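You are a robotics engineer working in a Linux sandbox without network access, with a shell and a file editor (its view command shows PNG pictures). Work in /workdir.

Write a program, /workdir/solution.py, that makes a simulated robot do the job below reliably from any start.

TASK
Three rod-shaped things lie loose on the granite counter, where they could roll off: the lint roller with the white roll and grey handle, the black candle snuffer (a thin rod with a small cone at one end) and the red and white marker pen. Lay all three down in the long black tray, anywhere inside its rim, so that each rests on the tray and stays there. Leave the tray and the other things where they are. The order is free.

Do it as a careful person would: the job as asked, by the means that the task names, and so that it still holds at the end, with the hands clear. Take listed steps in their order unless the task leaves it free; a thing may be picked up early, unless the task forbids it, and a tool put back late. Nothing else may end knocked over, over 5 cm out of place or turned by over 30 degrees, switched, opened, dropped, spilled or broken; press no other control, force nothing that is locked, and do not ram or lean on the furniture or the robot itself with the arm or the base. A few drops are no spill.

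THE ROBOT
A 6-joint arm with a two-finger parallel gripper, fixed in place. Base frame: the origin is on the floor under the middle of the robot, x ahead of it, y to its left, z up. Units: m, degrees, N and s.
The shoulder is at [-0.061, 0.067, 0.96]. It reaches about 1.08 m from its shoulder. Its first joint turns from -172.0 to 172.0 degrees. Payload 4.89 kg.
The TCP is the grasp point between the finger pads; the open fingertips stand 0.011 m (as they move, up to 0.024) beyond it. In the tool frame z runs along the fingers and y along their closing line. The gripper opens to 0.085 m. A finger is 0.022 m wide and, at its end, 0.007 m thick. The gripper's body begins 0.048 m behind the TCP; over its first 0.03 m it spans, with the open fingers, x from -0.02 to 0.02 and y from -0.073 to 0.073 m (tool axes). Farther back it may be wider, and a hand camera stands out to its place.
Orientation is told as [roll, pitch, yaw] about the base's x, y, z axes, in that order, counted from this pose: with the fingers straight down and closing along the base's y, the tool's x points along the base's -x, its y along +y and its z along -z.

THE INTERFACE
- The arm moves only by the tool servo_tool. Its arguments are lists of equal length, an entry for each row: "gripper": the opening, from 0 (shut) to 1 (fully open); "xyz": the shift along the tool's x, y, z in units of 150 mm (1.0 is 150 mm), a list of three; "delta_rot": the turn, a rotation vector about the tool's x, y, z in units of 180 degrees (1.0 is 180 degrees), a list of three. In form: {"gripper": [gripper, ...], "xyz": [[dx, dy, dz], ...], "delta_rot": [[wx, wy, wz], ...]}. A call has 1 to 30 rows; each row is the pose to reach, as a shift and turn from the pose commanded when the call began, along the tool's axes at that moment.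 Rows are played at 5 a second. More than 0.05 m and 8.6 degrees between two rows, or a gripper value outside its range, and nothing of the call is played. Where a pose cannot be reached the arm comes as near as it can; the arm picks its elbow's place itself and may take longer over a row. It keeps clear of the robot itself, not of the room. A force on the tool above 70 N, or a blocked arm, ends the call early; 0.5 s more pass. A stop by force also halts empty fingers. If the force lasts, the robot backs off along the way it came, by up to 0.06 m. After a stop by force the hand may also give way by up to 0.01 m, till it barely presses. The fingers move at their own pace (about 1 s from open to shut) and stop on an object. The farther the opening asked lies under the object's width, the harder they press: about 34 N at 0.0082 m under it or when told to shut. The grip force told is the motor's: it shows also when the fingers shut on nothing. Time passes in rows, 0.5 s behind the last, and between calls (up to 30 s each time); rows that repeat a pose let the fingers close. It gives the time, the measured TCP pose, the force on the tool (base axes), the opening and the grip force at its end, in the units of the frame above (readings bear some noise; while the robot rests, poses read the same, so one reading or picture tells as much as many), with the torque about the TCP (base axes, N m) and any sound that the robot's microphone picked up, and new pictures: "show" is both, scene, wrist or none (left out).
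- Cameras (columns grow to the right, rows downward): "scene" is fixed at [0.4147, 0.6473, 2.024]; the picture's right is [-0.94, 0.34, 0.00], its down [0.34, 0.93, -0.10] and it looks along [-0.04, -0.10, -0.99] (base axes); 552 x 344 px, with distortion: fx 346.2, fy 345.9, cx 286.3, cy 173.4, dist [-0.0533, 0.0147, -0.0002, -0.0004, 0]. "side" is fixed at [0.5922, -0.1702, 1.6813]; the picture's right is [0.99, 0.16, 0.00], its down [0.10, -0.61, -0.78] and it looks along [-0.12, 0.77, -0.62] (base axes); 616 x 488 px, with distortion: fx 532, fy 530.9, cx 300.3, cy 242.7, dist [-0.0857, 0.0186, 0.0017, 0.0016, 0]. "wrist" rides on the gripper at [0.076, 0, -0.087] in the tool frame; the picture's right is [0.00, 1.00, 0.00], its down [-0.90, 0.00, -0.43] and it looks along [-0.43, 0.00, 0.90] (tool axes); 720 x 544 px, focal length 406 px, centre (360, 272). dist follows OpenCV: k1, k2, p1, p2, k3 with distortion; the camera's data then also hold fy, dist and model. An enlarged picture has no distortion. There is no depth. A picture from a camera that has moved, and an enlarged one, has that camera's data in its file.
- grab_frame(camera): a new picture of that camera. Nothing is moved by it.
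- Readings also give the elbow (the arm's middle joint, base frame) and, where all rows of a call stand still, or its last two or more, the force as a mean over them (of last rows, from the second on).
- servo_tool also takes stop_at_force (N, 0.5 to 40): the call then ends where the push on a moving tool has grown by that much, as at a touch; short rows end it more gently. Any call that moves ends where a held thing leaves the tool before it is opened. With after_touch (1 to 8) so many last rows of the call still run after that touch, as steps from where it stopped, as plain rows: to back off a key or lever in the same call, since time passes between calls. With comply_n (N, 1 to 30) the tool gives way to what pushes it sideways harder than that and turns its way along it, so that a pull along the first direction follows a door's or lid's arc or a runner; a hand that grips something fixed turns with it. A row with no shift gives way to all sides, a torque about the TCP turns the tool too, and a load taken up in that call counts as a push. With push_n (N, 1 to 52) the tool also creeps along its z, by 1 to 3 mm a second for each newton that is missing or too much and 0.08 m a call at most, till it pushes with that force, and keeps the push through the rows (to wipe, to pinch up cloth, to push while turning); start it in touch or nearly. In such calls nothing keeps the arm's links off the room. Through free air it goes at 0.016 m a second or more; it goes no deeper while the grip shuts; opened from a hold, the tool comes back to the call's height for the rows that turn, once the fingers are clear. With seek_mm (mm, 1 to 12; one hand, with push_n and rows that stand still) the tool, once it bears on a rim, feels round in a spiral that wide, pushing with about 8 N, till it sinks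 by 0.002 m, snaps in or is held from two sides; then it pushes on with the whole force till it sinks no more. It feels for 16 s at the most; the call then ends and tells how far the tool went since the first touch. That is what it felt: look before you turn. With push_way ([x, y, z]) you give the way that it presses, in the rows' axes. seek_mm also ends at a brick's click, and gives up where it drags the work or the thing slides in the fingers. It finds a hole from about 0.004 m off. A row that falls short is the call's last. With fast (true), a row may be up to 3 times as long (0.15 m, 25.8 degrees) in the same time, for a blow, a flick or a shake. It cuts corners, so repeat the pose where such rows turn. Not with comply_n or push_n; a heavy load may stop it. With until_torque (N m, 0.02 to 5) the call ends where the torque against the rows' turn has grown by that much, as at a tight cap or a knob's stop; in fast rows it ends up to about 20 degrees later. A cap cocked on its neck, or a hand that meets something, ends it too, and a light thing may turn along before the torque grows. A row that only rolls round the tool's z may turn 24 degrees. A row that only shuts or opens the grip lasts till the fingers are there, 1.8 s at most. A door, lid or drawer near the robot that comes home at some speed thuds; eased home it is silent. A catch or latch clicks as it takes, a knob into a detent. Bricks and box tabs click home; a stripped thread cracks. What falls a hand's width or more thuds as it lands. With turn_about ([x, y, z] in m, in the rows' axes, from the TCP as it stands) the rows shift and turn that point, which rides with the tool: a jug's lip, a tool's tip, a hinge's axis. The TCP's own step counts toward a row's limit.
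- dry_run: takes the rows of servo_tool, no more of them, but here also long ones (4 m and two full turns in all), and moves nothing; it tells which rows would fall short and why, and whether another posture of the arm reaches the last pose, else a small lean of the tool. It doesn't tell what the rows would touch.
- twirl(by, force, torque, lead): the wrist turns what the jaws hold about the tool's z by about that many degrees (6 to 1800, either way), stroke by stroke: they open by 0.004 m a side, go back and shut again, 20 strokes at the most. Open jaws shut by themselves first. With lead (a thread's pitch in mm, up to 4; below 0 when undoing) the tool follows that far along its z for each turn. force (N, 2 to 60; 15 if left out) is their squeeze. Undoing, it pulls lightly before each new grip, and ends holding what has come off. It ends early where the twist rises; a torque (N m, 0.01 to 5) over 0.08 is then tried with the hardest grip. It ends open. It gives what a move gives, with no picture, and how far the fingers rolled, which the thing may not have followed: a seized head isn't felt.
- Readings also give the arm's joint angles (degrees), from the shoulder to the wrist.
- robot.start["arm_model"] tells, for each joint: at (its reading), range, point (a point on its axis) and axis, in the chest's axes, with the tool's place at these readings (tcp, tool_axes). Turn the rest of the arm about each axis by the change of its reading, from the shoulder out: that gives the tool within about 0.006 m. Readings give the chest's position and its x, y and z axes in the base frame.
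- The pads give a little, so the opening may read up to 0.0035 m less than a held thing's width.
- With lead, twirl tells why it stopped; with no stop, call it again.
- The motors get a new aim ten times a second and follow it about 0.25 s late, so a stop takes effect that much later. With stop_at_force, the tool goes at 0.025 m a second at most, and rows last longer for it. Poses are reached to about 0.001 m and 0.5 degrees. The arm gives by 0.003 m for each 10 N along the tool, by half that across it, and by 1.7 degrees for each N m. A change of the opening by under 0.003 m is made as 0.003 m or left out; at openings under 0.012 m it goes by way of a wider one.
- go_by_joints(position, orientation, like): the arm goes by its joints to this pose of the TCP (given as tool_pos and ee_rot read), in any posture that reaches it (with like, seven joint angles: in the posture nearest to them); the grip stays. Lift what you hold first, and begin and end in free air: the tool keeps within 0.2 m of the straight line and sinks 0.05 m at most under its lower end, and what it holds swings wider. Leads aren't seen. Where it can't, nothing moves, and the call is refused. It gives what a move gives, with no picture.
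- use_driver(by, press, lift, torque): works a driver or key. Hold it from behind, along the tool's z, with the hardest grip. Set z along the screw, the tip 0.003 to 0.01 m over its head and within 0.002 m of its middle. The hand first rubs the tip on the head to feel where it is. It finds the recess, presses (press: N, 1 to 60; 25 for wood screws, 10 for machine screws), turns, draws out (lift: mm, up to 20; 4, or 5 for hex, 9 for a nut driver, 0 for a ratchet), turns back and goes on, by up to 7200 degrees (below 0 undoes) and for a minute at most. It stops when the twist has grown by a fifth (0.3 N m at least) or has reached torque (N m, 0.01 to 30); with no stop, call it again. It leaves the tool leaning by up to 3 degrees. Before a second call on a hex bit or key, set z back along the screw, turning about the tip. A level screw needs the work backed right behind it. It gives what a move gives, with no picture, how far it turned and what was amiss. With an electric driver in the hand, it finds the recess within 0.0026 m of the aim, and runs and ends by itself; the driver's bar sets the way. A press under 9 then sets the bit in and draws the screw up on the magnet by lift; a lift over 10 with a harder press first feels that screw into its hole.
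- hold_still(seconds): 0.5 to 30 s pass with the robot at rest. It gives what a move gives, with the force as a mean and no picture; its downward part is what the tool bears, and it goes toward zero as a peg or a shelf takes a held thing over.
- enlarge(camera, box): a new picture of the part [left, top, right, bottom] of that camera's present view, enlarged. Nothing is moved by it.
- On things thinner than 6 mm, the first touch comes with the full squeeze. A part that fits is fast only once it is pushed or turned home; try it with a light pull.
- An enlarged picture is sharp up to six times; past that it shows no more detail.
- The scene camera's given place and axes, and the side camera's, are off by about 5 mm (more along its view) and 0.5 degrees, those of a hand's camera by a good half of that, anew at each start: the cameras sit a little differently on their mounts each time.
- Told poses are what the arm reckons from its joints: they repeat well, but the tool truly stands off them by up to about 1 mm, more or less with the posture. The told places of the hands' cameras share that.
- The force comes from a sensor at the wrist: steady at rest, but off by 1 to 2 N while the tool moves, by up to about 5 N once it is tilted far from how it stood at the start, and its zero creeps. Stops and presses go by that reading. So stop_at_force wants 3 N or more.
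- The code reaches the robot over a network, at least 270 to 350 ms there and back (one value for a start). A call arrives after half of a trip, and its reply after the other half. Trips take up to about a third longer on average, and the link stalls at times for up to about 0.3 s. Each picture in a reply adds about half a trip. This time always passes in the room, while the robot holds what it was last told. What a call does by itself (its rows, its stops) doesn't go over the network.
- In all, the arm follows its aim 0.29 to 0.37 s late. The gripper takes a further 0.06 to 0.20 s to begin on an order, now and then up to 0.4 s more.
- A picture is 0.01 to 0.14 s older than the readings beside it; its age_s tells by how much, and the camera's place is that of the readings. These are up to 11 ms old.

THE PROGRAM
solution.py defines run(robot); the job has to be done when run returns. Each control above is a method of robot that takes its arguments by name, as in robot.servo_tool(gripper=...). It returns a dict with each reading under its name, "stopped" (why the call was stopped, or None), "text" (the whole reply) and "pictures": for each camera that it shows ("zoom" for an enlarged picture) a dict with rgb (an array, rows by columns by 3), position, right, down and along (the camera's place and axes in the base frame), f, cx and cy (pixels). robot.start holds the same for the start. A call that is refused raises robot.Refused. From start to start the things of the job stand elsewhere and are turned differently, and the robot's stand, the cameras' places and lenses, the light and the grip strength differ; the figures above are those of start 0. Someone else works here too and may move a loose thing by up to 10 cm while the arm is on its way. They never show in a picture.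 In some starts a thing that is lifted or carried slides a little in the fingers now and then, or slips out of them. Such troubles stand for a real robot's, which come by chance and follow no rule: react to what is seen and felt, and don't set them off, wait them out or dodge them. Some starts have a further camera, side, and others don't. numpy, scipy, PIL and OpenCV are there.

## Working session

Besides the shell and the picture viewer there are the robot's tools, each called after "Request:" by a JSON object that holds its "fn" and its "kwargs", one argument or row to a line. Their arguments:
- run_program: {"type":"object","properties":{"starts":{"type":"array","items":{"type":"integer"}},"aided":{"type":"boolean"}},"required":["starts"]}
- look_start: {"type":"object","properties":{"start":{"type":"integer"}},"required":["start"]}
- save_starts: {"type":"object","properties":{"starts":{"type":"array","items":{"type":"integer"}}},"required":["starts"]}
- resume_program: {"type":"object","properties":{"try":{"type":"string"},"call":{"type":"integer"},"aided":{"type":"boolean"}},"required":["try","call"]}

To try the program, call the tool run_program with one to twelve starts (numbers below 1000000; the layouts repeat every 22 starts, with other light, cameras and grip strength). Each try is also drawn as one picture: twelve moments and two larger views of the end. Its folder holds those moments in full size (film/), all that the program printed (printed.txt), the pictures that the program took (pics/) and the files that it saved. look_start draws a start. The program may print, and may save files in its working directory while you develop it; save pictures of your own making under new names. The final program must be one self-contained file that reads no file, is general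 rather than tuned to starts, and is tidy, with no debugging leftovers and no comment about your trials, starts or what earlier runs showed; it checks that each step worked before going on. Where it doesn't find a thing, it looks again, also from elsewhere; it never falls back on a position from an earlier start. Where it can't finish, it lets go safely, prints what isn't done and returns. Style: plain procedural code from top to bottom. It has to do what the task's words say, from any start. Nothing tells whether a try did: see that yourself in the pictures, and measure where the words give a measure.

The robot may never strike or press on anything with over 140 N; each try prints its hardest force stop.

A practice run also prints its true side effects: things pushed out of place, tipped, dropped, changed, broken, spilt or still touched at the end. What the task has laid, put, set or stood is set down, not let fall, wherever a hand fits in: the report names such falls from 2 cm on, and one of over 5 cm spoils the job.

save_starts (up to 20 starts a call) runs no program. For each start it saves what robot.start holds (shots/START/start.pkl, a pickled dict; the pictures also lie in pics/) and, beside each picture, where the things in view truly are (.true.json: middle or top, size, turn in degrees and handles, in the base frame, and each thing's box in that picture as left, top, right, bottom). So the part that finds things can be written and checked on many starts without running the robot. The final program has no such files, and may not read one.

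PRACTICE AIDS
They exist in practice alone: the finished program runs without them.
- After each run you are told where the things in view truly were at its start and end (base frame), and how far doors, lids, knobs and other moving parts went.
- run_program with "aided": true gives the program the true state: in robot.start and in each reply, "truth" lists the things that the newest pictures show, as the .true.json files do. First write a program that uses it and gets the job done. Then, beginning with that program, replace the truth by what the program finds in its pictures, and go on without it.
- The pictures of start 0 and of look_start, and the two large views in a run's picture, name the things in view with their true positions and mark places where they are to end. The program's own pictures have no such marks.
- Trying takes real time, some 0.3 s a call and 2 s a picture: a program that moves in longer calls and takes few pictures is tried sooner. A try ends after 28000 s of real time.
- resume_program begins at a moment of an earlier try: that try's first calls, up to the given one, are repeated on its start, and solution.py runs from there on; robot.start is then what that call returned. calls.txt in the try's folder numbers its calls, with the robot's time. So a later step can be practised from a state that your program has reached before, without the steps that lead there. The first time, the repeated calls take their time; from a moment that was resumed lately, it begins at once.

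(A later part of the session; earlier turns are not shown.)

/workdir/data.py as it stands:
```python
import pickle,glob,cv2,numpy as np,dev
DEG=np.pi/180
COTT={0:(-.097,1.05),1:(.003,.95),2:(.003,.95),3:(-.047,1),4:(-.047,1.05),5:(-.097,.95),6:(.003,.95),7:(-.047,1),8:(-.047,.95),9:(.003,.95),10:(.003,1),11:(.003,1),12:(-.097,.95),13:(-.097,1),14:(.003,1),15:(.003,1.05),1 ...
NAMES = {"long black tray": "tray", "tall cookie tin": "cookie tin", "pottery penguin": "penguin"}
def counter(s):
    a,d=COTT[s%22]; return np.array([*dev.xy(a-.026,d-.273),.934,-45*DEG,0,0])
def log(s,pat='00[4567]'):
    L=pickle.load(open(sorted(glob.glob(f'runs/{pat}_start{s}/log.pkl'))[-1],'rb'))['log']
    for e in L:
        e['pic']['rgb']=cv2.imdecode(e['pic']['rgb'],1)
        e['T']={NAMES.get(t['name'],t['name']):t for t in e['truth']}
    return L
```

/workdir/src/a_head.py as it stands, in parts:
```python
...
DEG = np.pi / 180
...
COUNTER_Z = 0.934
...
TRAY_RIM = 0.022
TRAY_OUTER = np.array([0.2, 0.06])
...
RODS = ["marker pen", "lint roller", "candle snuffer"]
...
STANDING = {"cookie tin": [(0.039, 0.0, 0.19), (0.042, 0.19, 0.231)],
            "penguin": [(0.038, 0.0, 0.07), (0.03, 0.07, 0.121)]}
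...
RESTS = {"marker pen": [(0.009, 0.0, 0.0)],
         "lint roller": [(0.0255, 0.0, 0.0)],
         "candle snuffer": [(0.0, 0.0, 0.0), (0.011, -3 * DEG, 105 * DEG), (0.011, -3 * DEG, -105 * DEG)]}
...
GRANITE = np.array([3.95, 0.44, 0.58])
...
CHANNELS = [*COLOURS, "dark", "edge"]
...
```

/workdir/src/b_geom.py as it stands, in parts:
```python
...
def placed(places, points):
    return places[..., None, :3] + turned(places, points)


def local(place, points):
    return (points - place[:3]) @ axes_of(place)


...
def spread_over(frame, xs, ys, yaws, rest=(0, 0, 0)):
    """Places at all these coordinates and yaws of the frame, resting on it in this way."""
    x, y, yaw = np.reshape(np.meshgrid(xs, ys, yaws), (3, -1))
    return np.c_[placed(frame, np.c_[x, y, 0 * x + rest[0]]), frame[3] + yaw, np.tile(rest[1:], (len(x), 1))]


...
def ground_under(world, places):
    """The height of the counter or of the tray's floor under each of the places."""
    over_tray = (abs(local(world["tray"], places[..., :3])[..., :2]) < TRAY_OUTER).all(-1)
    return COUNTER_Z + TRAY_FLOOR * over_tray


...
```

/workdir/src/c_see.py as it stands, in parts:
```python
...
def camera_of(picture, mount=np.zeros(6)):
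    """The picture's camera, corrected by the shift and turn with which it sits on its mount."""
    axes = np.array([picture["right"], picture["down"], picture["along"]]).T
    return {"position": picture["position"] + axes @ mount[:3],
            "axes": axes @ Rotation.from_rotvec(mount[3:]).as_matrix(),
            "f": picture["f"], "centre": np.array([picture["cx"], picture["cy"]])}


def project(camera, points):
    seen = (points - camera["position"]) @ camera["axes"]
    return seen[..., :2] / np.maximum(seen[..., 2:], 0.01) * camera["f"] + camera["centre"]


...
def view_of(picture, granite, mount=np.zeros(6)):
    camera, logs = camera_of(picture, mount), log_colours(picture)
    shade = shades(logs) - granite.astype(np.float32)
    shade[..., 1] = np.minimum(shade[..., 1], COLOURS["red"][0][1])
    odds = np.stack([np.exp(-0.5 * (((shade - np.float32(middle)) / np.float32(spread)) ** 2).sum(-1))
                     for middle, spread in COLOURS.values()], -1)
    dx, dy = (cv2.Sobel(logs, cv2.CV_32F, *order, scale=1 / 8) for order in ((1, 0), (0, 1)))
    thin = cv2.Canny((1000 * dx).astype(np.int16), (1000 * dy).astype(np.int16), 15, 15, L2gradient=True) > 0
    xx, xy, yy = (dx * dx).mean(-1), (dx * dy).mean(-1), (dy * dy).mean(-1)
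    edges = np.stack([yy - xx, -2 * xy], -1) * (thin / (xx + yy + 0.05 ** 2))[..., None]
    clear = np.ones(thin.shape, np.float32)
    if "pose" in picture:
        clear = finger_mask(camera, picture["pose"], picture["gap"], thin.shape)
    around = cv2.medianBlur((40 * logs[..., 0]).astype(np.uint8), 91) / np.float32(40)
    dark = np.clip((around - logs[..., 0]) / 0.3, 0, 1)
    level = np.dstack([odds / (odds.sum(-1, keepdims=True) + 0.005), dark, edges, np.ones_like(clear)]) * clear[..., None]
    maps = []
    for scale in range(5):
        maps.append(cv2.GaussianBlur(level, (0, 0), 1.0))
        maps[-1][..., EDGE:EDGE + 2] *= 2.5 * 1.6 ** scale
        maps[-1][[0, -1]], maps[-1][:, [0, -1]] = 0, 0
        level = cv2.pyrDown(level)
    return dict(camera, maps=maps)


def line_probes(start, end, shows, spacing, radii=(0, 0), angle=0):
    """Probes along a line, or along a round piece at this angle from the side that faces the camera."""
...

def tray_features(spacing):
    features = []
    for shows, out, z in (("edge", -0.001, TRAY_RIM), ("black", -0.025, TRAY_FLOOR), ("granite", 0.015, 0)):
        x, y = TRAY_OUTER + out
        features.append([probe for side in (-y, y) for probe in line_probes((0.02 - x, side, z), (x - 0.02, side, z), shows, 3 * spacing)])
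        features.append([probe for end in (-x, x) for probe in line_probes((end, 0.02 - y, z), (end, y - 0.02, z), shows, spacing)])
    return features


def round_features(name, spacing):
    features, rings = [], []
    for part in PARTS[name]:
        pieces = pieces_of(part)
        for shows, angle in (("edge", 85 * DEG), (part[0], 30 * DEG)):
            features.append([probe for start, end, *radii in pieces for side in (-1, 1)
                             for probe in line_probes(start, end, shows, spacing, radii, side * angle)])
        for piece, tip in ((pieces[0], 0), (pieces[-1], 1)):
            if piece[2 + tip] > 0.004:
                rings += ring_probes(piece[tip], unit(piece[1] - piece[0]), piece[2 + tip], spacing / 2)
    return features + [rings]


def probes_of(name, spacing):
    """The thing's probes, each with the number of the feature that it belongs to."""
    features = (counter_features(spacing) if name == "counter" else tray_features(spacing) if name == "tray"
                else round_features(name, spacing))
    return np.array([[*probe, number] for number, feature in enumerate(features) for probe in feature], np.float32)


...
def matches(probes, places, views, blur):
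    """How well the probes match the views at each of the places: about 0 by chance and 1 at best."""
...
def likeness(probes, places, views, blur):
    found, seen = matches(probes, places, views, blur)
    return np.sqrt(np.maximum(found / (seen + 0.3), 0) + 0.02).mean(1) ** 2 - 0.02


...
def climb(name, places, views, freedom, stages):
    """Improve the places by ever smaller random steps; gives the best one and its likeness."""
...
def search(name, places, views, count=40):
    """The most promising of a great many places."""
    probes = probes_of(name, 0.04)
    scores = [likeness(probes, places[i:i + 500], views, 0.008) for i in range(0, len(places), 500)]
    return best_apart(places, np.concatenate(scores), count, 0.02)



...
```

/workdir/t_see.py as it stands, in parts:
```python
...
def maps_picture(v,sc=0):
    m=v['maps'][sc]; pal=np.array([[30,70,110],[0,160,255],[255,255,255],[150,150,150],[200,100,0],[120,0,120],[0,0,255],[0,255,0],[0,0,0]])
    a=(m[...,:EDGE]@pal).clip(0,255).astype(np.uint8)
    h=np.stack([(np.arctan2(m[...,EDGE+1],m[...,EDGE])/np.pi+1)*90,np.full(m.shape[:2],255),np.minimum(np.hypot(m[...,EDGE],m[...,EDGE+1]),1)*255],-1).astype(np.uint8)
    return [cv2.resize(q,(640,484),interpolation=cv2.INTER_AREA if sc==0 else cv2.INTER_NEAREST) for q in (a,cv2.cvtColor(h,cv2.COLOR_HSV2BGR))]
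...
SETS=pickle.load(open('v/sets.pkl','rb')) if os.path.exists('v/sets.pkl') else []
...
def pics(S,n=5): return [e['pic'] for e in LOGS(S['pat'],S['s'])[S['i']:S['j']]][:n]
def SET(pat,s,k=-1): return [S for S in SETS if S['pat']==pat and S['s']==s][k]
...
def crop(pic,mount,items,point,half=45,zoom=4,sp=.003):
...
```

```bash
cd /workdir && export OMP_NUM_THREADS=1 OPENBLAS_NUM_THREADS=1 && python - <<'EOF'
c=open('src/c_see.py').read()
c=c.replace('''    dark = np.clip((around - logs[..., 0]) / 0.3, 0, 1)
    level = np.dstack([odds / (odds.sum(-1, keepdims=True) + 0.005), dark, edges, np.ones_like(clear)]) * clear[..., None]
''','''    odds /= odds.sum(-1, keepdims=True) + 0.005
    dark = np.clip((around - logs[..., 0]) / 0.3, 0, 1) + odds[..., CHANNELS.index("black")] + odds[..., CHANNELS.index("glaze")]
    level = np.dstack([odds, np.minimum(dark, 1), edges, np.ones_like(clear)]) * clear[..., None]
''')
c=c.replace("return np.sqrt(np.maximum(found / (seen + 0.3), 0) + 0.02).mean(1) ** 2 - 0.02","return np.exp(np.log(np.maximum(found / (seen + 0.3), -0.03) + 0.08).mean(1)) - 0.08")
open('src/c_see.py','w').write(c)
EOF
(python w16.py "candle snuffer" 0 4 > v/o1 &  python w16.py "candle snuffer" 1 4 > v/o2; wait); cat v/o1 v/o2
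```

```text
007 22 0 true 0.64 found 0.65 err 2 false 0.33 d 566 [0.56 0.74 0.53 0.77 0.44 0.91 0.65] [0.36 0.71 0.07 0.87 0.08 0.92 0.18] [0.182 0.026] 0.9
007 24 0 true 0.63 found 0.64 err 1 false 0.35 d 566 [0.43 0.78 0.62 0.81 0.36 0.93 0.66] [0.3  0.78 0.13 0.91 0.09 0.94 0.17] [0.226 0.022] 0.9
007 25 15 true 0.60 found 0.60 err 1 false 0.36 d 360 [0.49 0.92 0.54 0.85 0.46 0.82 0.32] [0.3  0.91 0.19 0.89 0.05 0.92 0.16] [0.143 0.072] 0.8
007 26 0 true 0.62 found 0.62 err 0 false 0.33 d 572 [0.48 0.77 0.55 0.8  0.39 0.93 0.58] [0.36 0.55 0.1  0.86 0.06 0.9  0.21] [0.211 0.023] 0.9
007 28 0 true 0.57 found 0.57 err 1 false 0.31 d 335 [0.47 0.92 0.54 0.86 0.35 0.77 0.35] [0.24 0.64 0.14 0.9  0.06 0.92 0.12] [0.225 0.019] 0.9
007 30 0 true 0.61 found 0.62 err 1 false 0.36 d 344 [0.38 0.76 0.64 0.78 0.34 0.93 0.68] [0.12 0.53 0.17 0.35 0.33 0.93 0.46] [0.017 0.073] 0.9
007 31 26 true 0.65 found 0.66 err 1 false 0.34 d 580 [0.48 0.8  0.58 0.84 0.41 0.93 0.69] [0.4  0.69 0.12 0.91 0.07 0.92 0.14] [0.207 0.022] 0.9
007 33 0 true 0.72 found 0.73 err 1 false 0.36 d 265 [0.53 0.93 0.75 0.91 0.47 0.91 0.72] [0.19 0.45 0.06 0.58 0.46 0.91 0.37] [0.018 0.004] 0.9
008 0 10 true 0.63 found 0.64 err 2 false 0.33 d 567 [0.52 0.76 0.5  0.8  0.43 0.91 0.66] [0.37 0.73 0.08 0.9  0.07 0.93 0.14] [0.182 0.023] 0.9
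008 1 7 true 0.68 found 0.68 err 2 false 0.35 d 565 [0.57 0.76 0.65 0.79 0.47 0.92 0.68] [0.35 0.68 0.14 0.9  0.06 0.93 0.19] [0.211 0.02 ] 0.8
008 2 10 true 0.66 found 0.65 err 2 false 0.34 d 561 [0.47 0.8  0.65 0.86 0.36 0.92 0.72] [0.32 0.6  0.16 0.89 0.09 0.91 0.15] [0.221 0.021] 0.9
008 3 6 true 0.59 found 0.59 err 2 false 0.35 d 361 [0.54 0.9  0.58 0.83 0.41 0.77 0.34] [0.31 0.91 0.19 0.9  0.07 0.91 0.1 ] [0.142 0.067] 0.9
008 4 0 true 0.62 found 0.62 err 1 false 0.32 d 569 [0.47 0.76 0.53 0.78 0.42 0.91 0.58] [0.3  0.74 0.07 0.91 0.05 0.93 0.17] [0.208 0.025] 0.9
008 5 0 true 0.66 found 0.67 err 2 false 0.36 d 574 [0.56 0.69 0.57 0.77 0.46 0.92 0.71] [0.4  0.65 0.14 0.89 0.09 0.91 0.16] [0.194 0.024] 0.9
008 6 0 true 0.62 found 0.62 err 0 false 0.34 d 331 [0.54 0.92 0.65 0.87 0.36 0.78 0.42] [0.31 0.6  0.16 0.89 0.09 0.9  0.14] [0.221 0.02 ] 0.8
008 7 0 true 0.65 found 0.66 err 1 false 0.39 d 344 [0.47 0.81 0.64 0.85 0.37 0.92 0.69] [0.16 0.7  0.1  0.56 0.33 0.93 0.48] [0.014 0.06 ] 0.9
007 22 20 true 0.58 found 0.59 err 2 false 0.38 d 60 [0.56 0.8  0.6  0.87 0.2  0.85 0.52] [0.3  0.88 0.42 0.88 0.05 0.89 0.12] [0.259 0.039] 0.9
007 24 20 true 0.61 found 0.62 err 3 false 0.40 d 84 [0.46 0.92 0.63 0.91 0.29 0.88 0.5 ] [0.12 0.88 0.1  0.78 0.31 0.88 0.43] [0.235 0.058] 0.9
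007 25 23 true 0.61 found 0.61 err 1 false 0.35 d 362 [0.54 0.92 0.57 0.85 0.51 0.79 0.32] [0.32 0.91 0.22 0.89 0.05 0.93 0.12] [0.144 0.068] 0.8
007 26 20 true 0.62 found 0.62 err 2 false 0.37 d 88 [0.48 0.92 0.63 0.91 0.26 0.88 0.55] [0.12 0.79 0.06 0.75 0.27 0.88 0.5 ] [0.215 0.057] 0.9
007 28 20 true 0.59 found 0.59 err 3 false 0.38 d 82 [0.45 0.91 0.54 0.91 0.28 0.9  0.43] [0.1  0.88 0.08 0.8  0.3  0.9  0.42] [0.228 0.059] 0.9
007 30 20 true 0.58 found 0.57 err 3 false 0.36 d 84 [0.5  0.91 0.6  0.88 0.22 0.82 0.47] [0.11 0.86 0.09 0.6  0.27 0.83 0.39] [0.394 0.059] 0.8
007 31 36 true 0.58 found 0.59 err 2 false 0.37 d 64 [0.56 0.89 0.63 0.91 0.18 0.89 0.43] [0.19 0.85 0.27 0.69 0.19 0.91 0.14] [0.199 0.072] 0.9
007 33 13 true 0.72 found 0.71 err 1 false 0.36 d 274 [0.59 0.93 0.74 0.91 0.42 0.9  0.69] [0.28 0.24 0.16 0.4  0.44 0.91 0.4 ] [ 0.017 -0.004] 0.9
008 0 20 true 0.66 found 0.66 err 2 false 0.31 d 571 [0.58 0.78 0.52 0.79 0.46 0.91 0.7 ] [ 0.42  0.81  0.46  0.9   0.12  0.54 -0.11] [0.186 0.012] 0.9
008 1 17 true 0.66 found 0.66 err 2 false 0.33 d 569 [0.53 0.74 0.64 0.81 0.43 0.92 0.66] [0.3  0.65 0.11 0.82 0.06 0.93 0.21] [0.216 0.022] 0.9
008 2 20 true 0.66 found 0.66 err 2 false 0.35 d 562 [0.49 0.75 0.71 0.85 0.37 0.93 0.67] [0.36 0.66 0.15 0.9  0.06 0.91 0.17] [0.221 0.02 ] 1.0
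008 3 16 true 0.56 found 0.59 err 1 false 0.35 d 284 [0.48 0.88 0.52 0.84 0.38 0.77 0.29] [0.34 0.86 0.15 0.9  0.07 0.92 0.13] [0.047 0.07 ] 0.9
008 4 10 true 0.61 found 0.61 err 1 false 0.38 d 341 [0.46 0.77 0.53 0.79 0.42 0.92 0.55] [0.29 0.45 0.2  0.47 0.35 0.92 0.26] [-0.02   0.018] 0.9
008 5 10 true 0.65 found 0.65 err 1 false 0.34 d 564 [0.53 0.71 0.63 0.79 0.37 0.92 0.76] [0.4  0.82 0.06 0.88 0.08 0.92 0.18] [0.184 0.025] 0.9
008 6 10 true 0.62 found 0.62 err 1 false 0.30 d 513 [0.58 0.91 0.66 0.87 0.32 0.77 0.45] [0.17 0.74 0.12 0.36 0.23 0.58 0.25] [0.387 0.139] 0.8
008 7 10 true 0.65 found 0.66 err 1 false 0.33 d 715 [0.52 0.75 0.66 0.84 0.35 0.93 0.7 ] [0.32 0.76 0.2  0.74 0.07 0.83 0.11] [0.385 0.029] 0.9
```

```bash
cd /workdir && export OMP_NUM_THREADS=1 OPENBLAS_NUM_THREADS=1 && cat > w17.py <<'EOF'
exec(open('t_see.py').read())
import sys
sub=SETS[int(sys.argv[1])::int(sys.argv[2])]
ST=[(.008,40),(.004,12),(.002,4),(.001,2)]
def dist(n,p,G):
    E=[[-.08,0,0],[.08,0,0]] if n not in STANDING else [[0,0,0]]
    d=np.linalg.norm(placed(G,E)-placed(p,E),axis=-1).max(-1)
    return d if n!='tray' else min(d,np.linalg.norm(placed(G,E[::-1])-placed(p,E),axis=-1).max(-1))
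for S in sub:
  V=[view_of(p,GRANITE,S['mount']) for p in pics(S)]; W=S['P']; out=f"{S['pat']} {S['s']:2d} {S['i']:2d}"
  c=W['counter']; c0=c+[.01,-.01,0,.02,0,0]
  p,sc=climb('counter',spread_over(c0,np.arange(-.05,.051,.01),np.arange(-.03,.031,.01),np.arange(-2,3)*DEG),V,[1,1,0,2.5,0,0],ST)
  out+=f' ctr {sc:.2f} {np.linalg.norm(p[:2]-c[:2])*1000:.0f} {(p[3]-c[3])/DEG:4.1f}'
  for n in ['tray',*STANDING,*RODS]:
    p=W[n]; fr=[1,1,0,0 if n in STANDING else 6 if n=='tray' else 12,0,0]
    yaws=[0] if n in STANDING else np.arange(0,180 if n=='tray' else 360,10)*DEG
    G=spread_over(W['counter'],np.arange(-.42,.55,.014),np.arange(0,.42,.014),yaws,RESTS.get(n,[(0,0,0)])[0])
    if n in RODS: G[:,2]+=ground_under(W,G)-COUNTER_Z
    g,sg=climb(n,search(n,G,V),V,fr,ST)
    far=np.linalg.norm(G[:,:2]-p[:2],axis=1)>.08
    b,sb=climb(n,search(n,G[far],V),V,fr,ST)
    out+=f' | {n[:4]} {sg:.2f} {dist(n,p,g)*1000:2.0f} ({sb:.2f} {dist(n,p,b)*1000:3.0f})'
  print(out,flush=True)
EOF
(python w17.py 0 2 > v/o1 &  python w17.py 1 2 > v/o2; wait); cat v/o1 v/o2 | sort
```

```text
007 22  0 ctr 0.37 1 -0.2 | tray 0.53  5 (0.33 232) | cook 0.33  0 (0.12  85) | peng 0.41  4 (0.12  73) | mark 0.67  4 (0.13 446) | lint 0.65  1 (0.30 277) | cand 0.65  2 (0.33 566)
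007 22 20 ctr 0.40 0 -0.0 | tray 0.47  3 (0.32  95) | cook 0.45  1 (0.12 104) | peng 0.40  3 (0.18 668) | mark 0.63  3 (0.32 189) | lint 0.53  1 (0.22  42) | cand 0.59  2 (0.35  96)
007 23  0 ctr 0.40 1 -0.2 | tray 0.54  7 (0.37  87) | cook 0.35  0 (0.16  70) | peng 0.38  2 (0.12 531) | mark 0.69  3 (0.22 448) | lint 0.63  2 (0.25  29) | cand 0.64  3 (0.37 562)
007 23 20 ctr 0.38 1 -0.1 | tray 0.47  7 (0.33 102) | cook 0.36  1 (0.13  74) | peng 0.38  2 (0.11 203) | mark 0.67  3 (0.12 149) | lint 0.61  1 (0.26 276) | cand 0.61  2 (0.35 306)
007 24  0 ctr 0.37 2 -0.0 | tray 0.55  3 (0.36  61) | cook 0.47  2 (0.20  59) | peng 0.37  3 (0.13 672) | mark 0.61  1 (0.13 310) | lint 0.64  2 (0.30 278) | cand 0.64  1 (0.35 566)
007 24 20 ctr 0.37 1 -0.2 | tray 0.44  7 (0.34  98) | cook 0.48  1 (0.16  74) | peng 0.38  3 (0.17 371) | mark 0.61  3 (0.13 186) | lint 0.49  5 (0.20  51) | cand 0.62  3 (0.36  58)
007 25  0 ctr 0.42 0 -0.1 | tray 0.47  1 (0.42 116) | cook 0.42  1 (0.14  81) | peng 0.36  2 (0.14 674) | mark 0.59  2 (0.19 472) | lint 0.45  2 (0.27 276) | cand 0.59  1 (0.36 285)
007 25  7 ctr 0.41 1 -0.2 | tray 0.47  2 (0.41 102) | cook 0.45  1 (0.13  82) | peng 0.37  1 (0.14 672) | mark 0.53  1 (0.19 439) | lint 0.43  1 (0.28 277) | cand 0.60  1 (0.36 283)
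007 25 15 ctr 0.41 1  0.1 | tray 0.47  1 (0.42  69) | cook 0.48  1 (0.13  82) | peng 0.36  1 (0.14 685) | mark 0.54  1 (0.19 438) | lint 0.44  2 (0.29 277) | cand 0.60  1 (0.36 360)
007 25 23 ctr 0.41 1 -0.2 | tray 0.46  2 (0.39  67) | cook 0.48  1 (0.12  81) | peng 0.36  2 (0.14 686) | mark 0.55  3 (0.19 540) | lint 0.43  2 (0.29 277) | cand 0.61  1 (0.35 362)
007 25 36 ctr 0.41 0 -0.1 | tray 0.45  3 (0.40 110) | cook 0.46  1 (0.13  79) | peng 0.37  1 (0.14 675) | mark 0.54  3 (0.19 607) | lint 0.52  1 (0.27 276) | cand 0.61  1 (0.37 287)
007 25 51 ctr 0.43 0 -0.0 | tray 0.40  3 (0.34 223) | cook 0.49  1 (0.12  82) | peng 0.36  1 (0.15 685) | mark 0.45  2 (0.19 619) | lint 0.50  1 (0.21  31) | cand 0.55  2 (0.38 320)
007 26  0 ctr 0.37 2 -0.0 | tray 0.52  5 (0.35 102) | cook 0.47  0 (0.20  73) | peng 0.38  3 (0.15 651) | mark 0.63  3 (0.19 211) | lint 0.64  1 (0.30 277) | cand 0.62  0 (0.39 342)
007 26 20 ctr 0.37 0 -0.0 | tray 0.46  6 (0.34 110) | cook 0.34  1 (0.16  76) | peng 0.37  2 (0.13 198) | mark 0.64  2 (0.31 192) | lint 0.52  1 (0.21  41) | cand 0.62  2 (0.36  83)
007 27  0 ctr 0.40 1 -0.0 | tray 0.53  2 (0.34  73) | cook 0.45  2 (0.14  85) | peng 0.40  3 (0.14 673) | mark 0.66  2 (0.14 410) | lint 0.52  2 (0.30 275) | cand 0.65  1 (0.31 577)
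007 27 20 ctr 0.42 0 -0.1 | tray 0.44  7 (0.33 124) | cook 0.46  1 (0.13  83) | peng 0.39  2 (0.13 667) | mark 0.69  4 (0.14 191) | lint 0.54  2 (0.25 277) | cand 0.65  2 (0.36  90)
007 28  0 ctr 0.36 1 -0.2 | tray 0.54  1 (0.37  71) | cook 0.34  1 (0.10  98) | peng 0.35  1 (0.11 526) | mark 0.57  4 (0.18 551) | lint 0.45  2 (0.25 276) | cand 0.57  1 (0.32 331)
007 28 20 ctr 0.37 1 -0.2 | tray 0.43  6 (0.34 108) | cook 0.39  1 (0.15  97) | peng 0.36  2 (0.11 203) | mark 0.58  5 (0.13 182) | lint 0.47  1 (0.21  42) | cand 0.59  3 (0.35  90)
007 29  0 ctr 0.41 2 -0.2 | tray 0.53  7 (0.36  87) | cook 0.38  0 (0.13 165) | peng 0.37  3 (0.11 532) | mark 0.69  2 (0.18 578) | lint 0.60  2 (0.25  23) | cand 0.65  1 (0.41 345)
007 29 20 ctr 0.42 1 -0.1 | tray 0.45 11 (0.32 110) | cook 0.50  1 (0.15 124) | peng 0.37  1 (0.13 203) | mark 0.61  3 (0.15 244) | lint 0.60  1 (0.27 277) | cand 0.53  2 (0.37 300)
007 30  0 ctr 0.41 1  0.0 | tray 0.54  3 (0.37  83) | cook 0.49  1 (0.17 118) | peng 0.37  2 (0.13 363) | mark 0.67  2 (0.19 431) | lint 0.61  1 (0.29 277) | cand 0.62  1 (0.36 344)
007 30 20 ctr 0.40 0 -0.0 | tray 0.48  3 (0.33  88) | cook 0.50  0 (0.21 119) | peng 0.35  2 (0.12 531) | mark 0.62  2 (0.12 348) | lint 0.55  2 (0.23 277) | cand 0.57  3 (0.36 321)
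007 31  0 ctr 0.38 1  0.0 | tray 0.56  1 (0.38  76) | cook 0.38  1 (0.11  92) | peng 0.40  2 (0.12 528) | mark 0.65  3 (0.13 365) | lint 0.52  2 (0.19 277) | cand 0.66  1 (0.30 648)
007 31  8 ctr 0.39 1  0.0 | tray 0.53  1 (0.39 242) | cook 0.27  1 (0.13  84) | peng 0.37  2 (0.11 371) | mark 0.66  2 (0.12 322) | lint 0.55  2 (0.19 277) | cand 0.66  1 (0.33 582)
007 31 26 ctr 0.39 1 -0.0 | tray 0.48  7 (0.37  94) | cook 0.27  1 (0.14  95) | peng 0.38  2 (0.11 526) | mark 0.68  5 (0.16  94) | lint 0.56  2 (0.26 276) | cand 0.66  1 (0.34 580)
007 31 36 ctr 0.40 2 -0.0 | tray 0.48  1 (0.36 102) | cook 0.28  1 (0.14  86) | peng 0.37  3 (0.11 217) | mark 0.69  5 (0.17  95) | lint 0.56  1 (0.23  46) | cand 0.59  2 (0.36  75)
007 32  0 ctr 0.41 0 -0.1 | tray 0.53  3 (0.33 107) | cook 0.44  1 (0.13 117) | peng 0.40  3 (0.13  55) | mark 0.65  3 (0.17 364) | lint 0.62  3 (0.31 277) | cand 0.63  2 (0.36 337)
007 32 20 ctr 0.40 2 -0.1 | tray 0.45 13 (0.31  93) | cook 0.47  2 (0.14  96) | peng 0.37  2 (0.13 202) | mark 0.66  6 (0.13 229) | lint 0.60  1 (0.27 277) | cand 0.52  2 (0.37 301)
007 33  0 ctr 0.34 3  0.3 | tray 0.52  2 (0.33  95) | cook 0.54  1 (0.17 112) | peng 0.36  1 (0.10 659) | mark 0.60  1 (0.15 534) | lint 0.40  2 (0.30 275) | cand 0.73  1 (0.36 265)
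007 33 13 ctr 0.32 2 -0.1 | tray 0.51  4 (0.32  94) | cook 0.53  1 (0.16 107) | peng 0.36  1 (0.09  85) | mark 0.51  2 (0.17 827) | lint 0.43  3 (0.30 276) | cand 0.71  1 (0.37 274)
007 33 28 ctr 0.37 4  0.1 | tray 0.41  8 (0.31 461) | cook 0.55  1 (0.18 106) | peng 0.36  2 (0.10 212) | mark 0.52  3 (0.17 832) | lint 0.53  1 (0.24 277) | cand 0.48  1 (0.38 154)
008  0  0 ctr 0.39 0 -0.2 | tray 0.56  2 (0.33  73) | cook 0.47  2 (0.12 105) | peng 0.40  2 (0.18 672) | mark 0.67  3 (0.14 419) | lint 0.64  1 (0.29 277) | cand 0.63  2 (0.34 571)
008  0 10 ctr 0.39 1 -0.3 | tray 0.51  3 (0.32 106) | cook 0.44  1 (0.12  85) | peng 0.42  2 (0.16 669) | mark 0.68  3 (0.17 733) | lint 0.63  1 (0.29 277) | cand 0.64  2 (0.33 567)
008  0 20 ctr 0.40 1 -0.1 | tray 0.47  3 (0.31 119) | cook 0.40  0 (0.13  84) | peng 0.41  1 (0.13 146) | mark 0.62  2 (0.23 289) | lint 0.54  1 (0.34 277) | cand 0.66  2 (0.31 571)
008  0 30 ctr 0.41 1 -0.2 | tray 0.44  7 (0.32 133) | cook 0.44  0 (0.13  85) | peng 0.40  2 (0.17 668) | mark 0.56  2 (0.19 292) | lint 0.54  1 (0.33 277) | cand 0.33 245 (0.33 245)
008  1  0 ctr 0.40 1 -0.1 | tray 0.58  2 (0.37  93) | cook 0.42  1 (0.16  75) | peng 0.40  3 (0.11 230) | mark 0.68  2 (0.22 443) | lint 0.61  3 (0.24  43) | cand 0.67  2 (0.36 571)
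008  1  7 ctr 0.41 1 -0.2 | tray 0.55  6 (0.38  93) | cook 0.38  1 (0.19  69) | peng 0.40  3 (0.12 531) | mark 0.68  2 (0.24 427) | lint 0.63  2 (0.24  37) | cand 0.68  2 (0.35 567)
008  1 17 ctr 0.40 1 -0.3 | tray 0.55  9 (0.38  93) | cook 0.37  1 (0.18  70) | peng 0.37  3 (0.10  68) | mark 0.71  2 (0.23 687) | lint 0.62  3 (0.26  31) | cand 0.66  2 (0.34 520)
008  1 27 ctr 0.39 1 -0.2 | tray 0.55  2 (0.36 241) | cook 0.39  1 (0.15  70) | peng 0.40  3 (0.11 529) | mark 0.69  2 (0.23 695) | lint 0.63  2 (0.24  37) | cand 0.38 97 (0.38  97)
008  2  0 ctr 0.41 2 -0.0 | tray 0.57  2 (0.37  60) | cook 0.51  1 (0.14  95) | peng 0.41  2 (0.11 534) | mark 0.67  3 (0.13 337) | lint 0.66  2 (0.31 275) | cand 0.66  1 (0.36 563)
008  2 10 ctr 0.43 1 -0.1 | tray 0.56  2 (0.38  58) | cook 0.51  1 (0.15  98) | peng 0.39  2 (0.12 533) | mark 0.68  3 (0.13 329) | lint 0.66  2 (0.32 275) | cand 0.65  2 (0.34 561)
008  2 20 ctr 0.43 1 -0.1 | tray 0.53  2 (0.36 105) | cook 0.50  1 (0.21  61) | peng 0.40  3 (0.12 625) | mark 0.69  3 (0.13 307) | lint 0.56  1 (0.24  29) | cand 0.66  2 (0.35 562)
008  2 30 ctr 0.42 1 -0.1 | tray 0.51  5 (0.34 101) | cook 0.52  2 (0.15  99) | peng 0.42  2 (0.11 527) | mark 0.65  2 (0.13 328) | lint 0.58  1 (0.23  30) | cand 0.62 11 (0.33 191)
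008  3  0 ctr 0.42 2 -0.1 | tray 0.45  3 (0.42  72) | cook 0.54  3 (0.19  51) | peng 0.38  2 (0.11 530) | mark 0.57  1 (0.20 498) | lint 0.45  2 (0.32 276) | cand 0.57  1 (0.37 362)
008  3  6 ctr 0.41 1  0.2 | tray 0.45  1 (0.42  71) | cook 0.49  2 (0.14  93) | peng 0.36  1 (0.14 696) | mark 0.56  2 (0.19 436) | lint 0.46  2 (0.30 277) | cand 0.59  2 (0.35 361)
008  3 16 ctr 0.41 1  0.0 | tray 0.44  3 (0.42 112) | cook 0.49  3 (0.13  92) | peng 0.38  2 (0.12 675) | mark 0.57  1 (0.18 437) | lint 0.46  2 (0.31 277) | cand 0.59  1 (0.35 284)
008  3 26 ctr 0.40 1  0.2 | tray 0.45  1 (0.42  69) | cook 0.50  2 (0.12 130) | peng 0.36  2 (0.13 673) | mark 0.57  1 (0.18 434) | lint 0.45  2 (0.29 277) | cand 0.57  1 (0.36 284)
008  3 36 ctr 0.41 2 -0.1 | tray 0.45  2 (0.42  68) | cook 0.52  3 (0.13  92) | peng 0.37  2 (0.11 677) | mark 0.53  2 (0.18 423) | lint 0.46  2 (0.29 277) | cand 0.36 208 (0.36 208)
008  4  0 ctr 0.37 1  0.1 | tray 0.55  2 (0.36  91) | cook 0.33  0 (0.16  77) | peng 0.36  2 (0.10 532) | mark 0.62  2 (0.37 201) | lint 0.60  2 (0.28 276) | cand 0.62  1 (0.32 569)
008  4 10 ctr 0.37 1 -0.0 | tray 0.56  3 (0.35  88) | cook 0.36  1 (0.15  76) | peng 0.36  2 (0.11 532) | mark 0.61  3 (0.38 201) | lint 0.61  2 (0.29 276) | cand 0.61  1 (0.38 341)
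008  4 20 ctr 0.36 2 -0.0 | tray 0.46  6 (0.34  88) | cook 0.35  0 (0.18  77) | peng 0.36  2 (0.11 526) | mark 0.58  3 (0.37 201) | lint 0.58  1 (0.26 275) | cand 0.61  2 (0.35 339)
008  4 30 ctr 0.35 1 -0.2 | tray 0.43 10 (0.34 238) | cook 0.33  1 (0.16  77) | peng 0.37  2 (0.13 242) | mark 0.59  2 (0.37 201) | lint 0.60  1 (0.26 274) | cand 0.41 24 (0.33 345)
008  5  0 ctr 0.39 1  0.0 | tray 0.55  2 (0.32 113) | cook 0.55  0 (0.16  77) | peng 0.41  4 (0.12 523) | mark 0.67  2 (0.14 400) | lint 0.50  2 (0.30 275) | cand 0.67  2 (0.36 574)
008  5 10 ctr 0.40 0 -0.1 | tray 0.51  2 (0.34  91) | cook 0.47  0 (0.12 112) | peng 0.41  4 (0.14 671) | mark 0.68  2 (0.14 393) | lint 0.50  2 (0.29 275) | cand 0.65  1 (0.34 564)
008  5 20 ctr 0.39 1  0.1 | tray 0.45  4 (0.29 472) | cook 0.50  1 (0.11  91) | peng 0.44  3 (0.14 212) | mark 0.67  2 (0.14 406) | lint 0.58  2 (0.22 276) | cand 0.66  1 (0.32 573)
008  5 30 ctr 0.41 0 -0.0 | tray 0.45  3 (0.30 130) | cook 0.50  1 (0.11 122) | peng 0.42  3 (0.14 211) | mark 0.68  2 (0.13 350) | lint 0.58  2 (0.21 276) | cand 0.58  3 (0.36 310)
008  6  0 ctr 0.40 1 -0.1 | tray 0.53  2 (0.37 102) | cook 0.48  1 (0.15 114) | peng 0.37  1 (0.13 525) | mark 0.64  2 (0.13 232) | lint 0.55  2 (0.29 275) | cand 0.62  0 (0.34 331)
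008  6 10 ctr 0.40 1 -0.3 | tray 0.51  1 (0.32  85) | cook 0.48  1 (0.20  65) | peng 0.40  1 (0.12 651) | mark 0.45 22 (0.13 267) | lint 0.57  2 (0.28 275) | cand 0.62  1 (0.30 513)
008  6 20 ctr 0.41 1 -0.1 | tray 0.45  1 (0.32 233) | cook 0.48  1 (0.19  67) | peng 0.40  1 (0.14 184) | mark 0.69  3 (0.14 283) | lint 0.58  2 (0.26  30) | cand 0.61  0 (0.33 513)
008  6 30 ctr 0.41 0 -0.1 | tray 0.45  1 (0.33 111) | cook 0.49  1 (0.15  98) | peng 0.40  1 (0.13 158) | mark 0.68  2 (0.14 110) | lint 0.58  2 (0.29  27) | cand 0.41 20 (0.35 244)
008  7  0 ctr 0.41 2  0.0 | tray 0.53  2 (0.36  87) | cook 0.53  1 (0.17 122) | peng 0.37  2 (0.12 531) | mark 0.71  5 (0.13 306) | lint 0.63  2 (0.25  26) | cand 0.66  1 (0.39 344)
008  7 10 ctr 0.42 2 -0.0 | tray 0.54  7 (0.35  85) | cook 0.53  1 (0.17 119) | peng 0.40  1 (0.12 536) | mark 0.70  4 (0.13 100) | lint 0.64  1 (0.25  27) | cand 0.66  1 (0.33 715)
008  7 20 ctr 0.41 1  0.1 | tray 0.52  7 (0.35  86) | cook 0.50  2 (0.20  62) | peng 0.38  1 (0.12 527) | mark 0.72  4 (0.13 242) | lint 0.56  4 (0.19 273) | cand 0.66  2 (0.32 569)
008  7 30 ctr 0.41 1  0.1 | tray 0.53  9 (0.35  86) | cook 0.52  1 (0.17  61) | peng 0.39  1 (0.13 527) | mark 0.69  5 (0.14  98) | lint 0.56  4 (0.20  52) | cand 0.42 172 (0.31 327)
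```

```bash
cd /workdir && export OMP_NUM_THREADS=1 OPENBLAS_NUM_THREADS=1 && cat > q10.py <<'EOF'
exec(open('t_see.py').read())
rows=[]
ST=[(.008,40),(.004,12),(.002,4),(.001,2)]
for S,ks in ((SET('007',32),(0,2,4)),(SET('007',25,0),(0,2,3))):
    p=S['P']['tray']; P=pics(S); V=[view_of(q,GRANITE,S['mount']) for q in P]
    g,sg=climb('tray',spread_over(p,np.arange(-.02,.021,.005),np.arange(-.02,.021,.005),[0]),V,[1,1,0,6,0,0],ST)
    print(local(p,g[:3]),(g[3]-p[3])/DEG, *[(f/(s+.3)).round(2) for f,s in [matches(probes_of('tray',.0075),np.array([p,g]),V,.001)]])
    for k in ks:
        im=crop(P[k],S['mount'],[('tray',p),('tray',g)],p[:3],(240,150),1.33)
        cam=camera_of(P[k],S['mount']); u=project(cam,p[:3]); M=np.array([[1.33,0,1.33*(240-u[0])],[0,1.33,1.33*(150-u[1])]])
        a,b=[cv2.warpAffine(cv2.resize(q,(720,544)),M,im.shape[1::-1]) for q in maps_picture(V[k])]
        rows.append(np.hstack([im,a,b]))
cv2.imwrite('v/a.png',np.vstack(rows[:5]))
EOF
python q10.py
```

```text
[-0.001  0.007  0.   ] -2.354791698607583 [[0.44 0.6  0.37 0.39 0.15 0.58]
 [0.19 0.56 0.53 0.44 0.47 0.61]]
[-0.     0.001  0.   ] 0.7577535552621514 [[0.46 0.67 0.86 0.84 0.5  0.03]
 [0.54 0.69 0.86 0.84 0.49 0.03]]
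```

View /workdir/v/a.png

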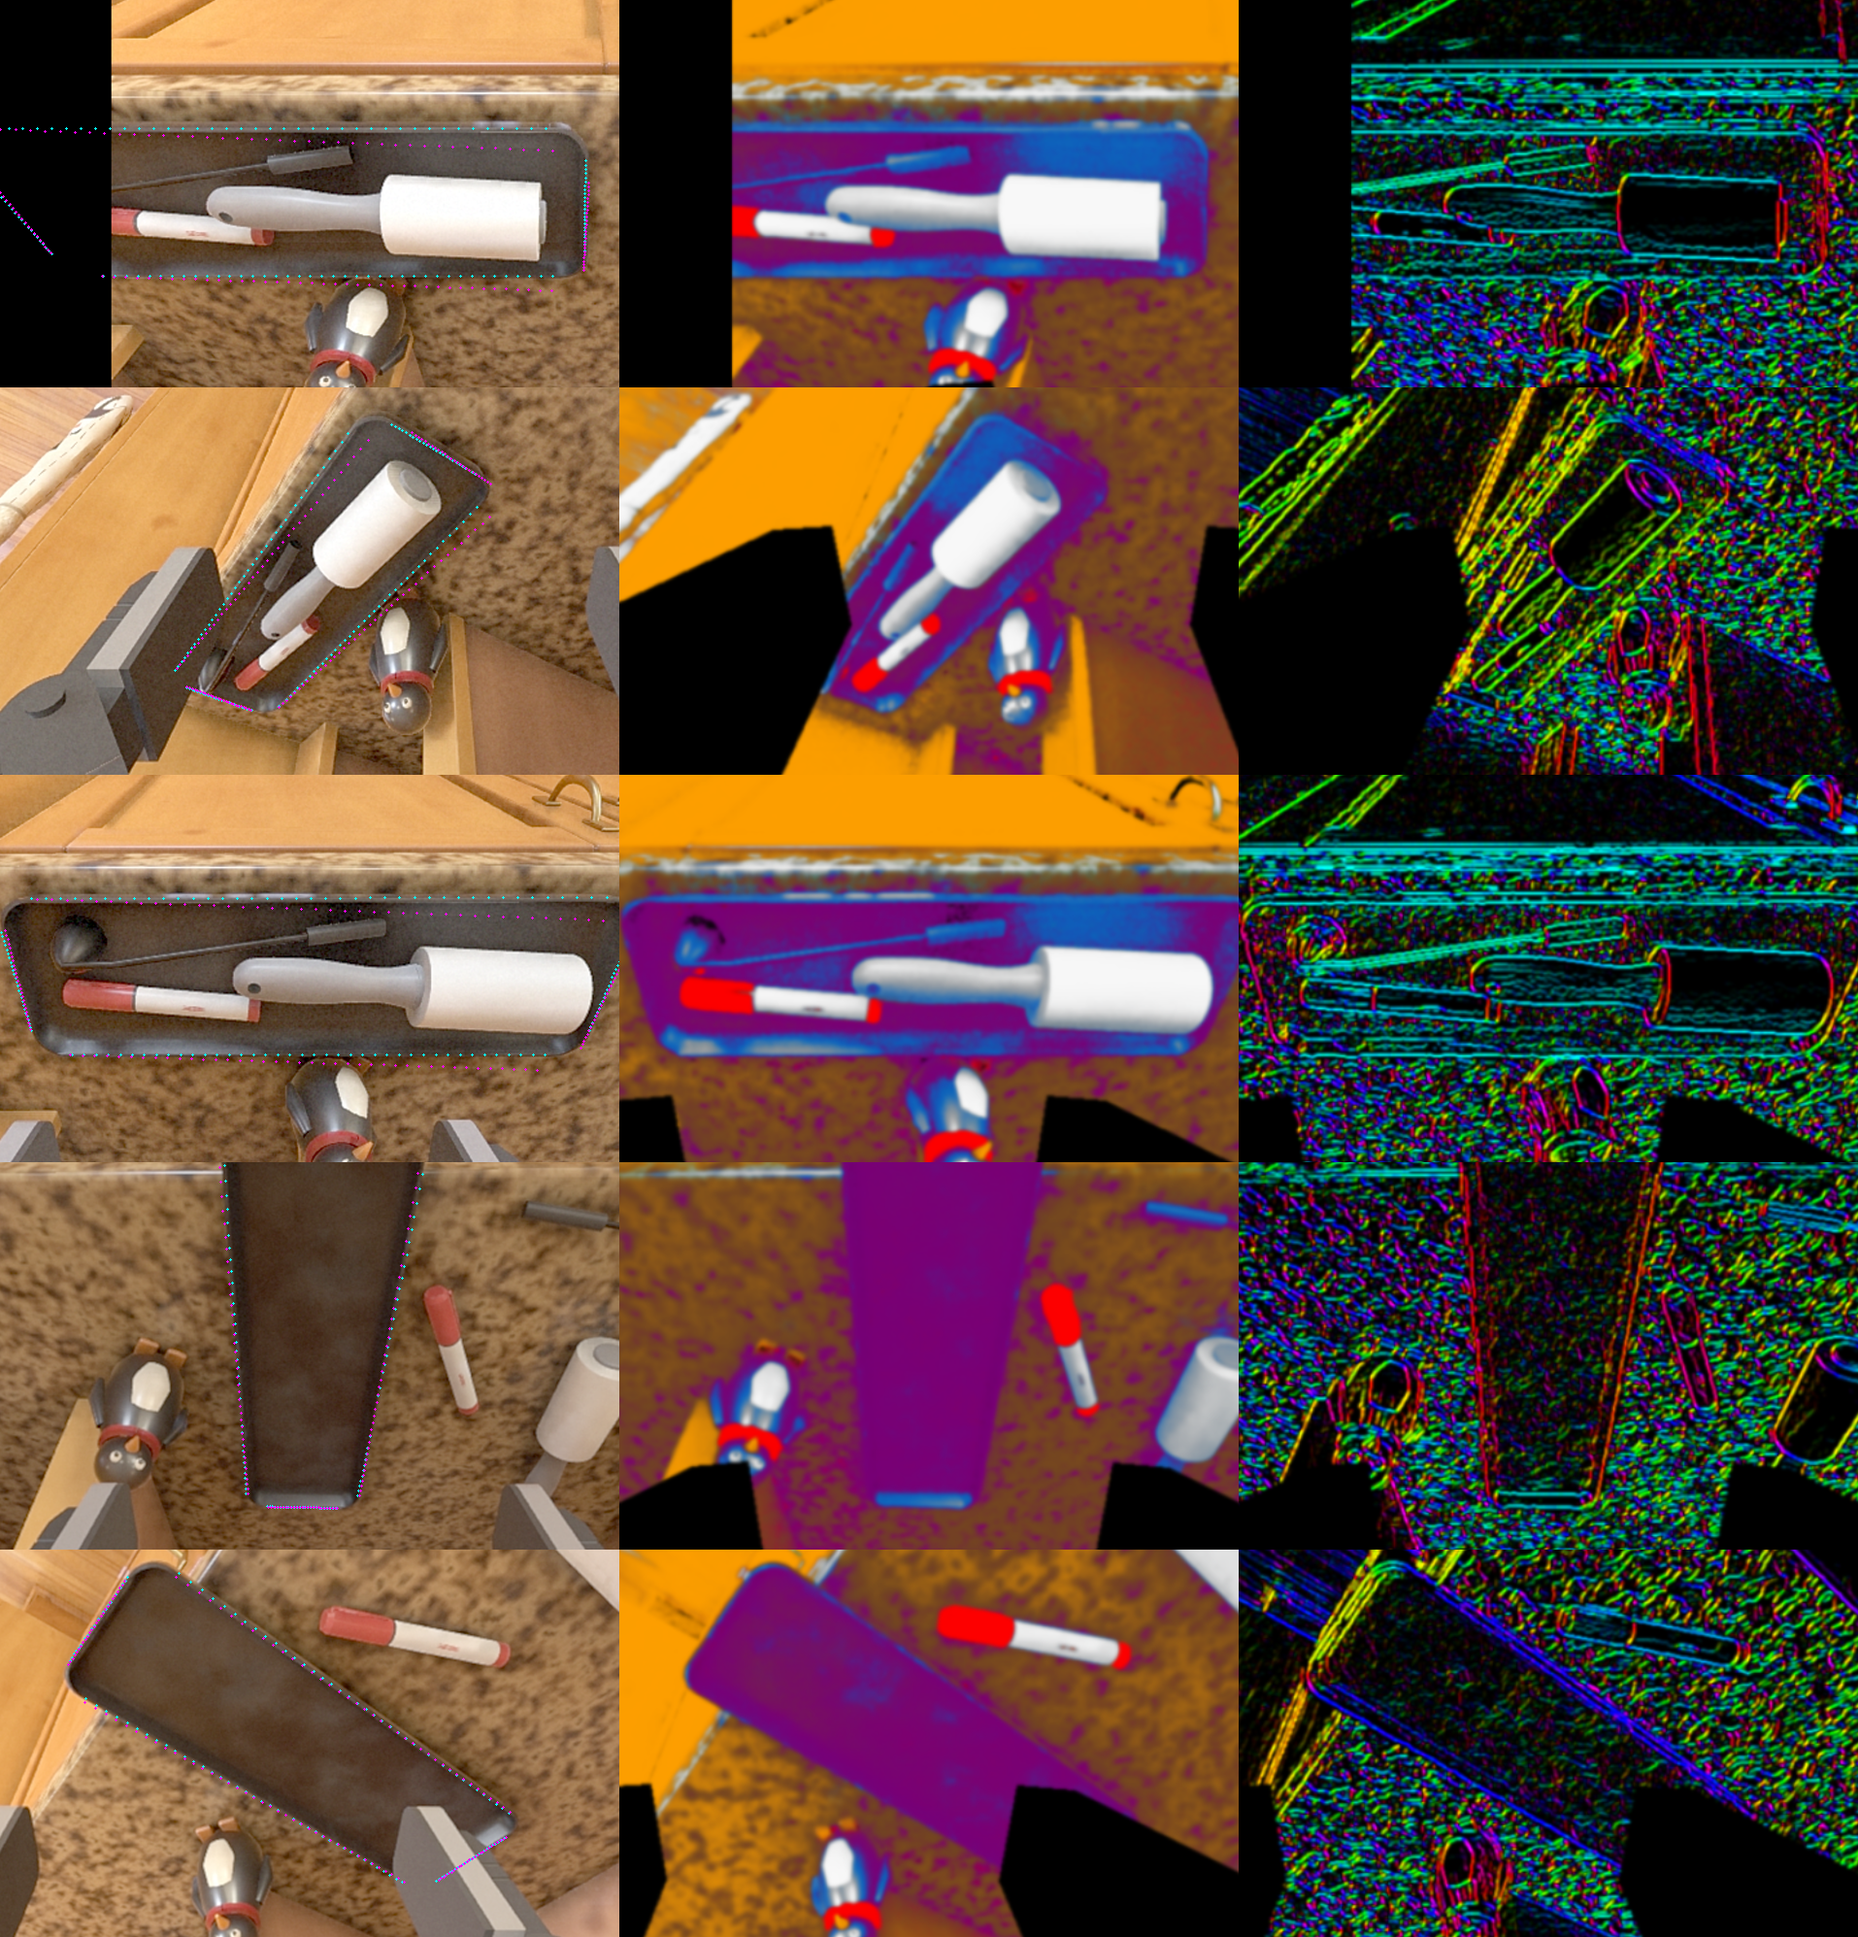

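```bash
cd /workdir && export OMP_NUM_THREADS=1 OPENBLAS_NUM_THREADS=1 && python - <<'EOF'
c=open('src/c_see.py').read()
i=c.index('def tray_features'); j=c.index('def round_features')
c=c[:i]+'''def tray_features(spacing):
    def sides(shows, out):
        x, y, z = *(TRAY_OUTER + out), TRAY_RIM
        return ([line_probes((0.02 - x, side, z), (x - 0.02, side, z), shows, 2 * spacing) for side in (-y, y)]
                + [line_probes((end, 0.02 - y, z), (end, y - 0.02, z), shows, spacing) for end in (-x, x)])

    return sides("edge", -0.001) + [sum(sides("dark", -0.008), []), sum(sides("granite", 0.012), [])]


'''+c[j:]
open('src/c_see.py','w').write(c)
EOF
sed -i "s/for n in \['tray',\*STANDING,\*RODS\]:/for n in sys.argv[3:] or ['tray',*STANDING,*RODS]:/" w17.py
(python w17.py 0 2 tray > v/o1 &  python w17.py 1 2 tray > v/o2; wait); cat v/o1 v/o2 | sort | cut -c1-10,26- | paste - - 
```

```text
007 22  0  | tray 0.63  2 (0.28 397)	007 22 20  | tray 0.59  2 (0.29 109)
007 23  0  | tray 0.60  1 (0.32  77)	007 23 20  | tray 0.63  1 (0.29  75)
007 24  0  | tray 0.61  2 (0.27 403)	007 24 20  | tray 0.58  2 (0.27 403)
007 25  0  | tray 0.62  2 (0.33  65)	007 25  7  | tray 0.62  2 (0.33  71)
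007 25 15  | tray 0.62  2 (0.33 101)	007 25 23  | tray 0.60  1 (0.33 132)
007 25 36  | tray 0.61  0 (0.33  74)	007 25 51  | tray 0.60  0 (0.30  61)
007 26  0  | tray 0.59  1 (0.30  82)	007 26 20  | tray 0.54  1 (0.28  83)
007 27  0  | tray 0.62  1 (0.31 102)	007 27 20  | tray 0.58  1 (0.30 104)
007 28  0  | tray 0.56  2 (0.31  60)	007 28 20  | tray 0.50  2 (0.26 232)
007 29  0  | tray 0.61  2 (0.31 397)	007 29 20  | tray 0.63  2 (0.28 397)
007 30  0  | tray 0.63  2 (0.31 228)	007 30 20  | tray 0.62  2 (0.29 230)
007 31  0  | tray 0.63  2 (0.31  95)	007 31  8  | tray 0.61  2 (0.33  91)
007 31 26  | tray 0.57  1 (0.30  90)	007 31 36  | tray 0.59  2 (0.30  90)
007 32  0  | tray 0.61  2 (0.27 553)	007 32 20  | tray 0.65  3 (0.26 567)
007 33  0  | tray 0.56  3 (0.25 445)	007 33 13  | tray 0.56  3 (0.32 462)
007 33 28  | tray 0.55  3 (0.32 468)	008  0  0  | tray 0.60  2 (0.31 107)
008  0 10  | tray 0.64  2 (0.29 397)	008  0 20  | tray 0.62  2 (0.27 397)
008  0 30  | tray 0.58  2 (0.27 398)	008  1  0  | tray 0.64  1 (0.31  76)
008  1  7  | tray 0.63  2 (0.30  78)	008  1 17  | tray 0.66  1 (0.30  76)
008  1 27  | tray 0.64  2 (0.30  76)	008  2  0  | tray 0.63  2 (0.31  55)
008  2 10  | tray 0.63  2 (0.34  55)	008  2 20  | tray 0.66  2 (0.26 552)
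008  2 30  | tray 0.63  2 (0.28 398)	008  3  0  | tray 0.62  1 (0.34  72)
008  3  6  | tray 0.62  1 (0.34  71)	008  3 16  | tray 0.60  2 (0.31  79)
008  3 26  | tray 0.61  2 (0.32  71)	008  3 36  | tray 0.61  2 (0.34 131)
008  4  0  | tray 0.56  2 (0.29 398)	008  4 10  | tray 0.57  2 (0.30  79)
008  4 20  | tray 0.54  2 (0.28 397)	008  4 30  | tray 0.48  2 (0.24  79)
008  5  0  | tray 0.63  2 (0.31 105)	008  5 10  | tray 0.64  1 (0.28 362)
008  5 20  | tray 0.58  2 (0.32 101)	008  5 30  | tray 0.59  2 (0.33 104)
008  6  0  | tray 0.60  1 (0.25 400)	008  6 10  | tray 0.61  1 (0.26 408)
008  6 20  | tray 0.58  1 (0.30  68)	008  6 30  | tray 0.59  1 (0.26 396)
008  7  0  | tray 0.62  2 (0.30 398)	008  7 10  | tray 0.61  2 (0.29 401)
008  7 20  | tray 0.59  3 (0.29 399)	008  7 30  | tray 0.58  2 (0.29 398)
```

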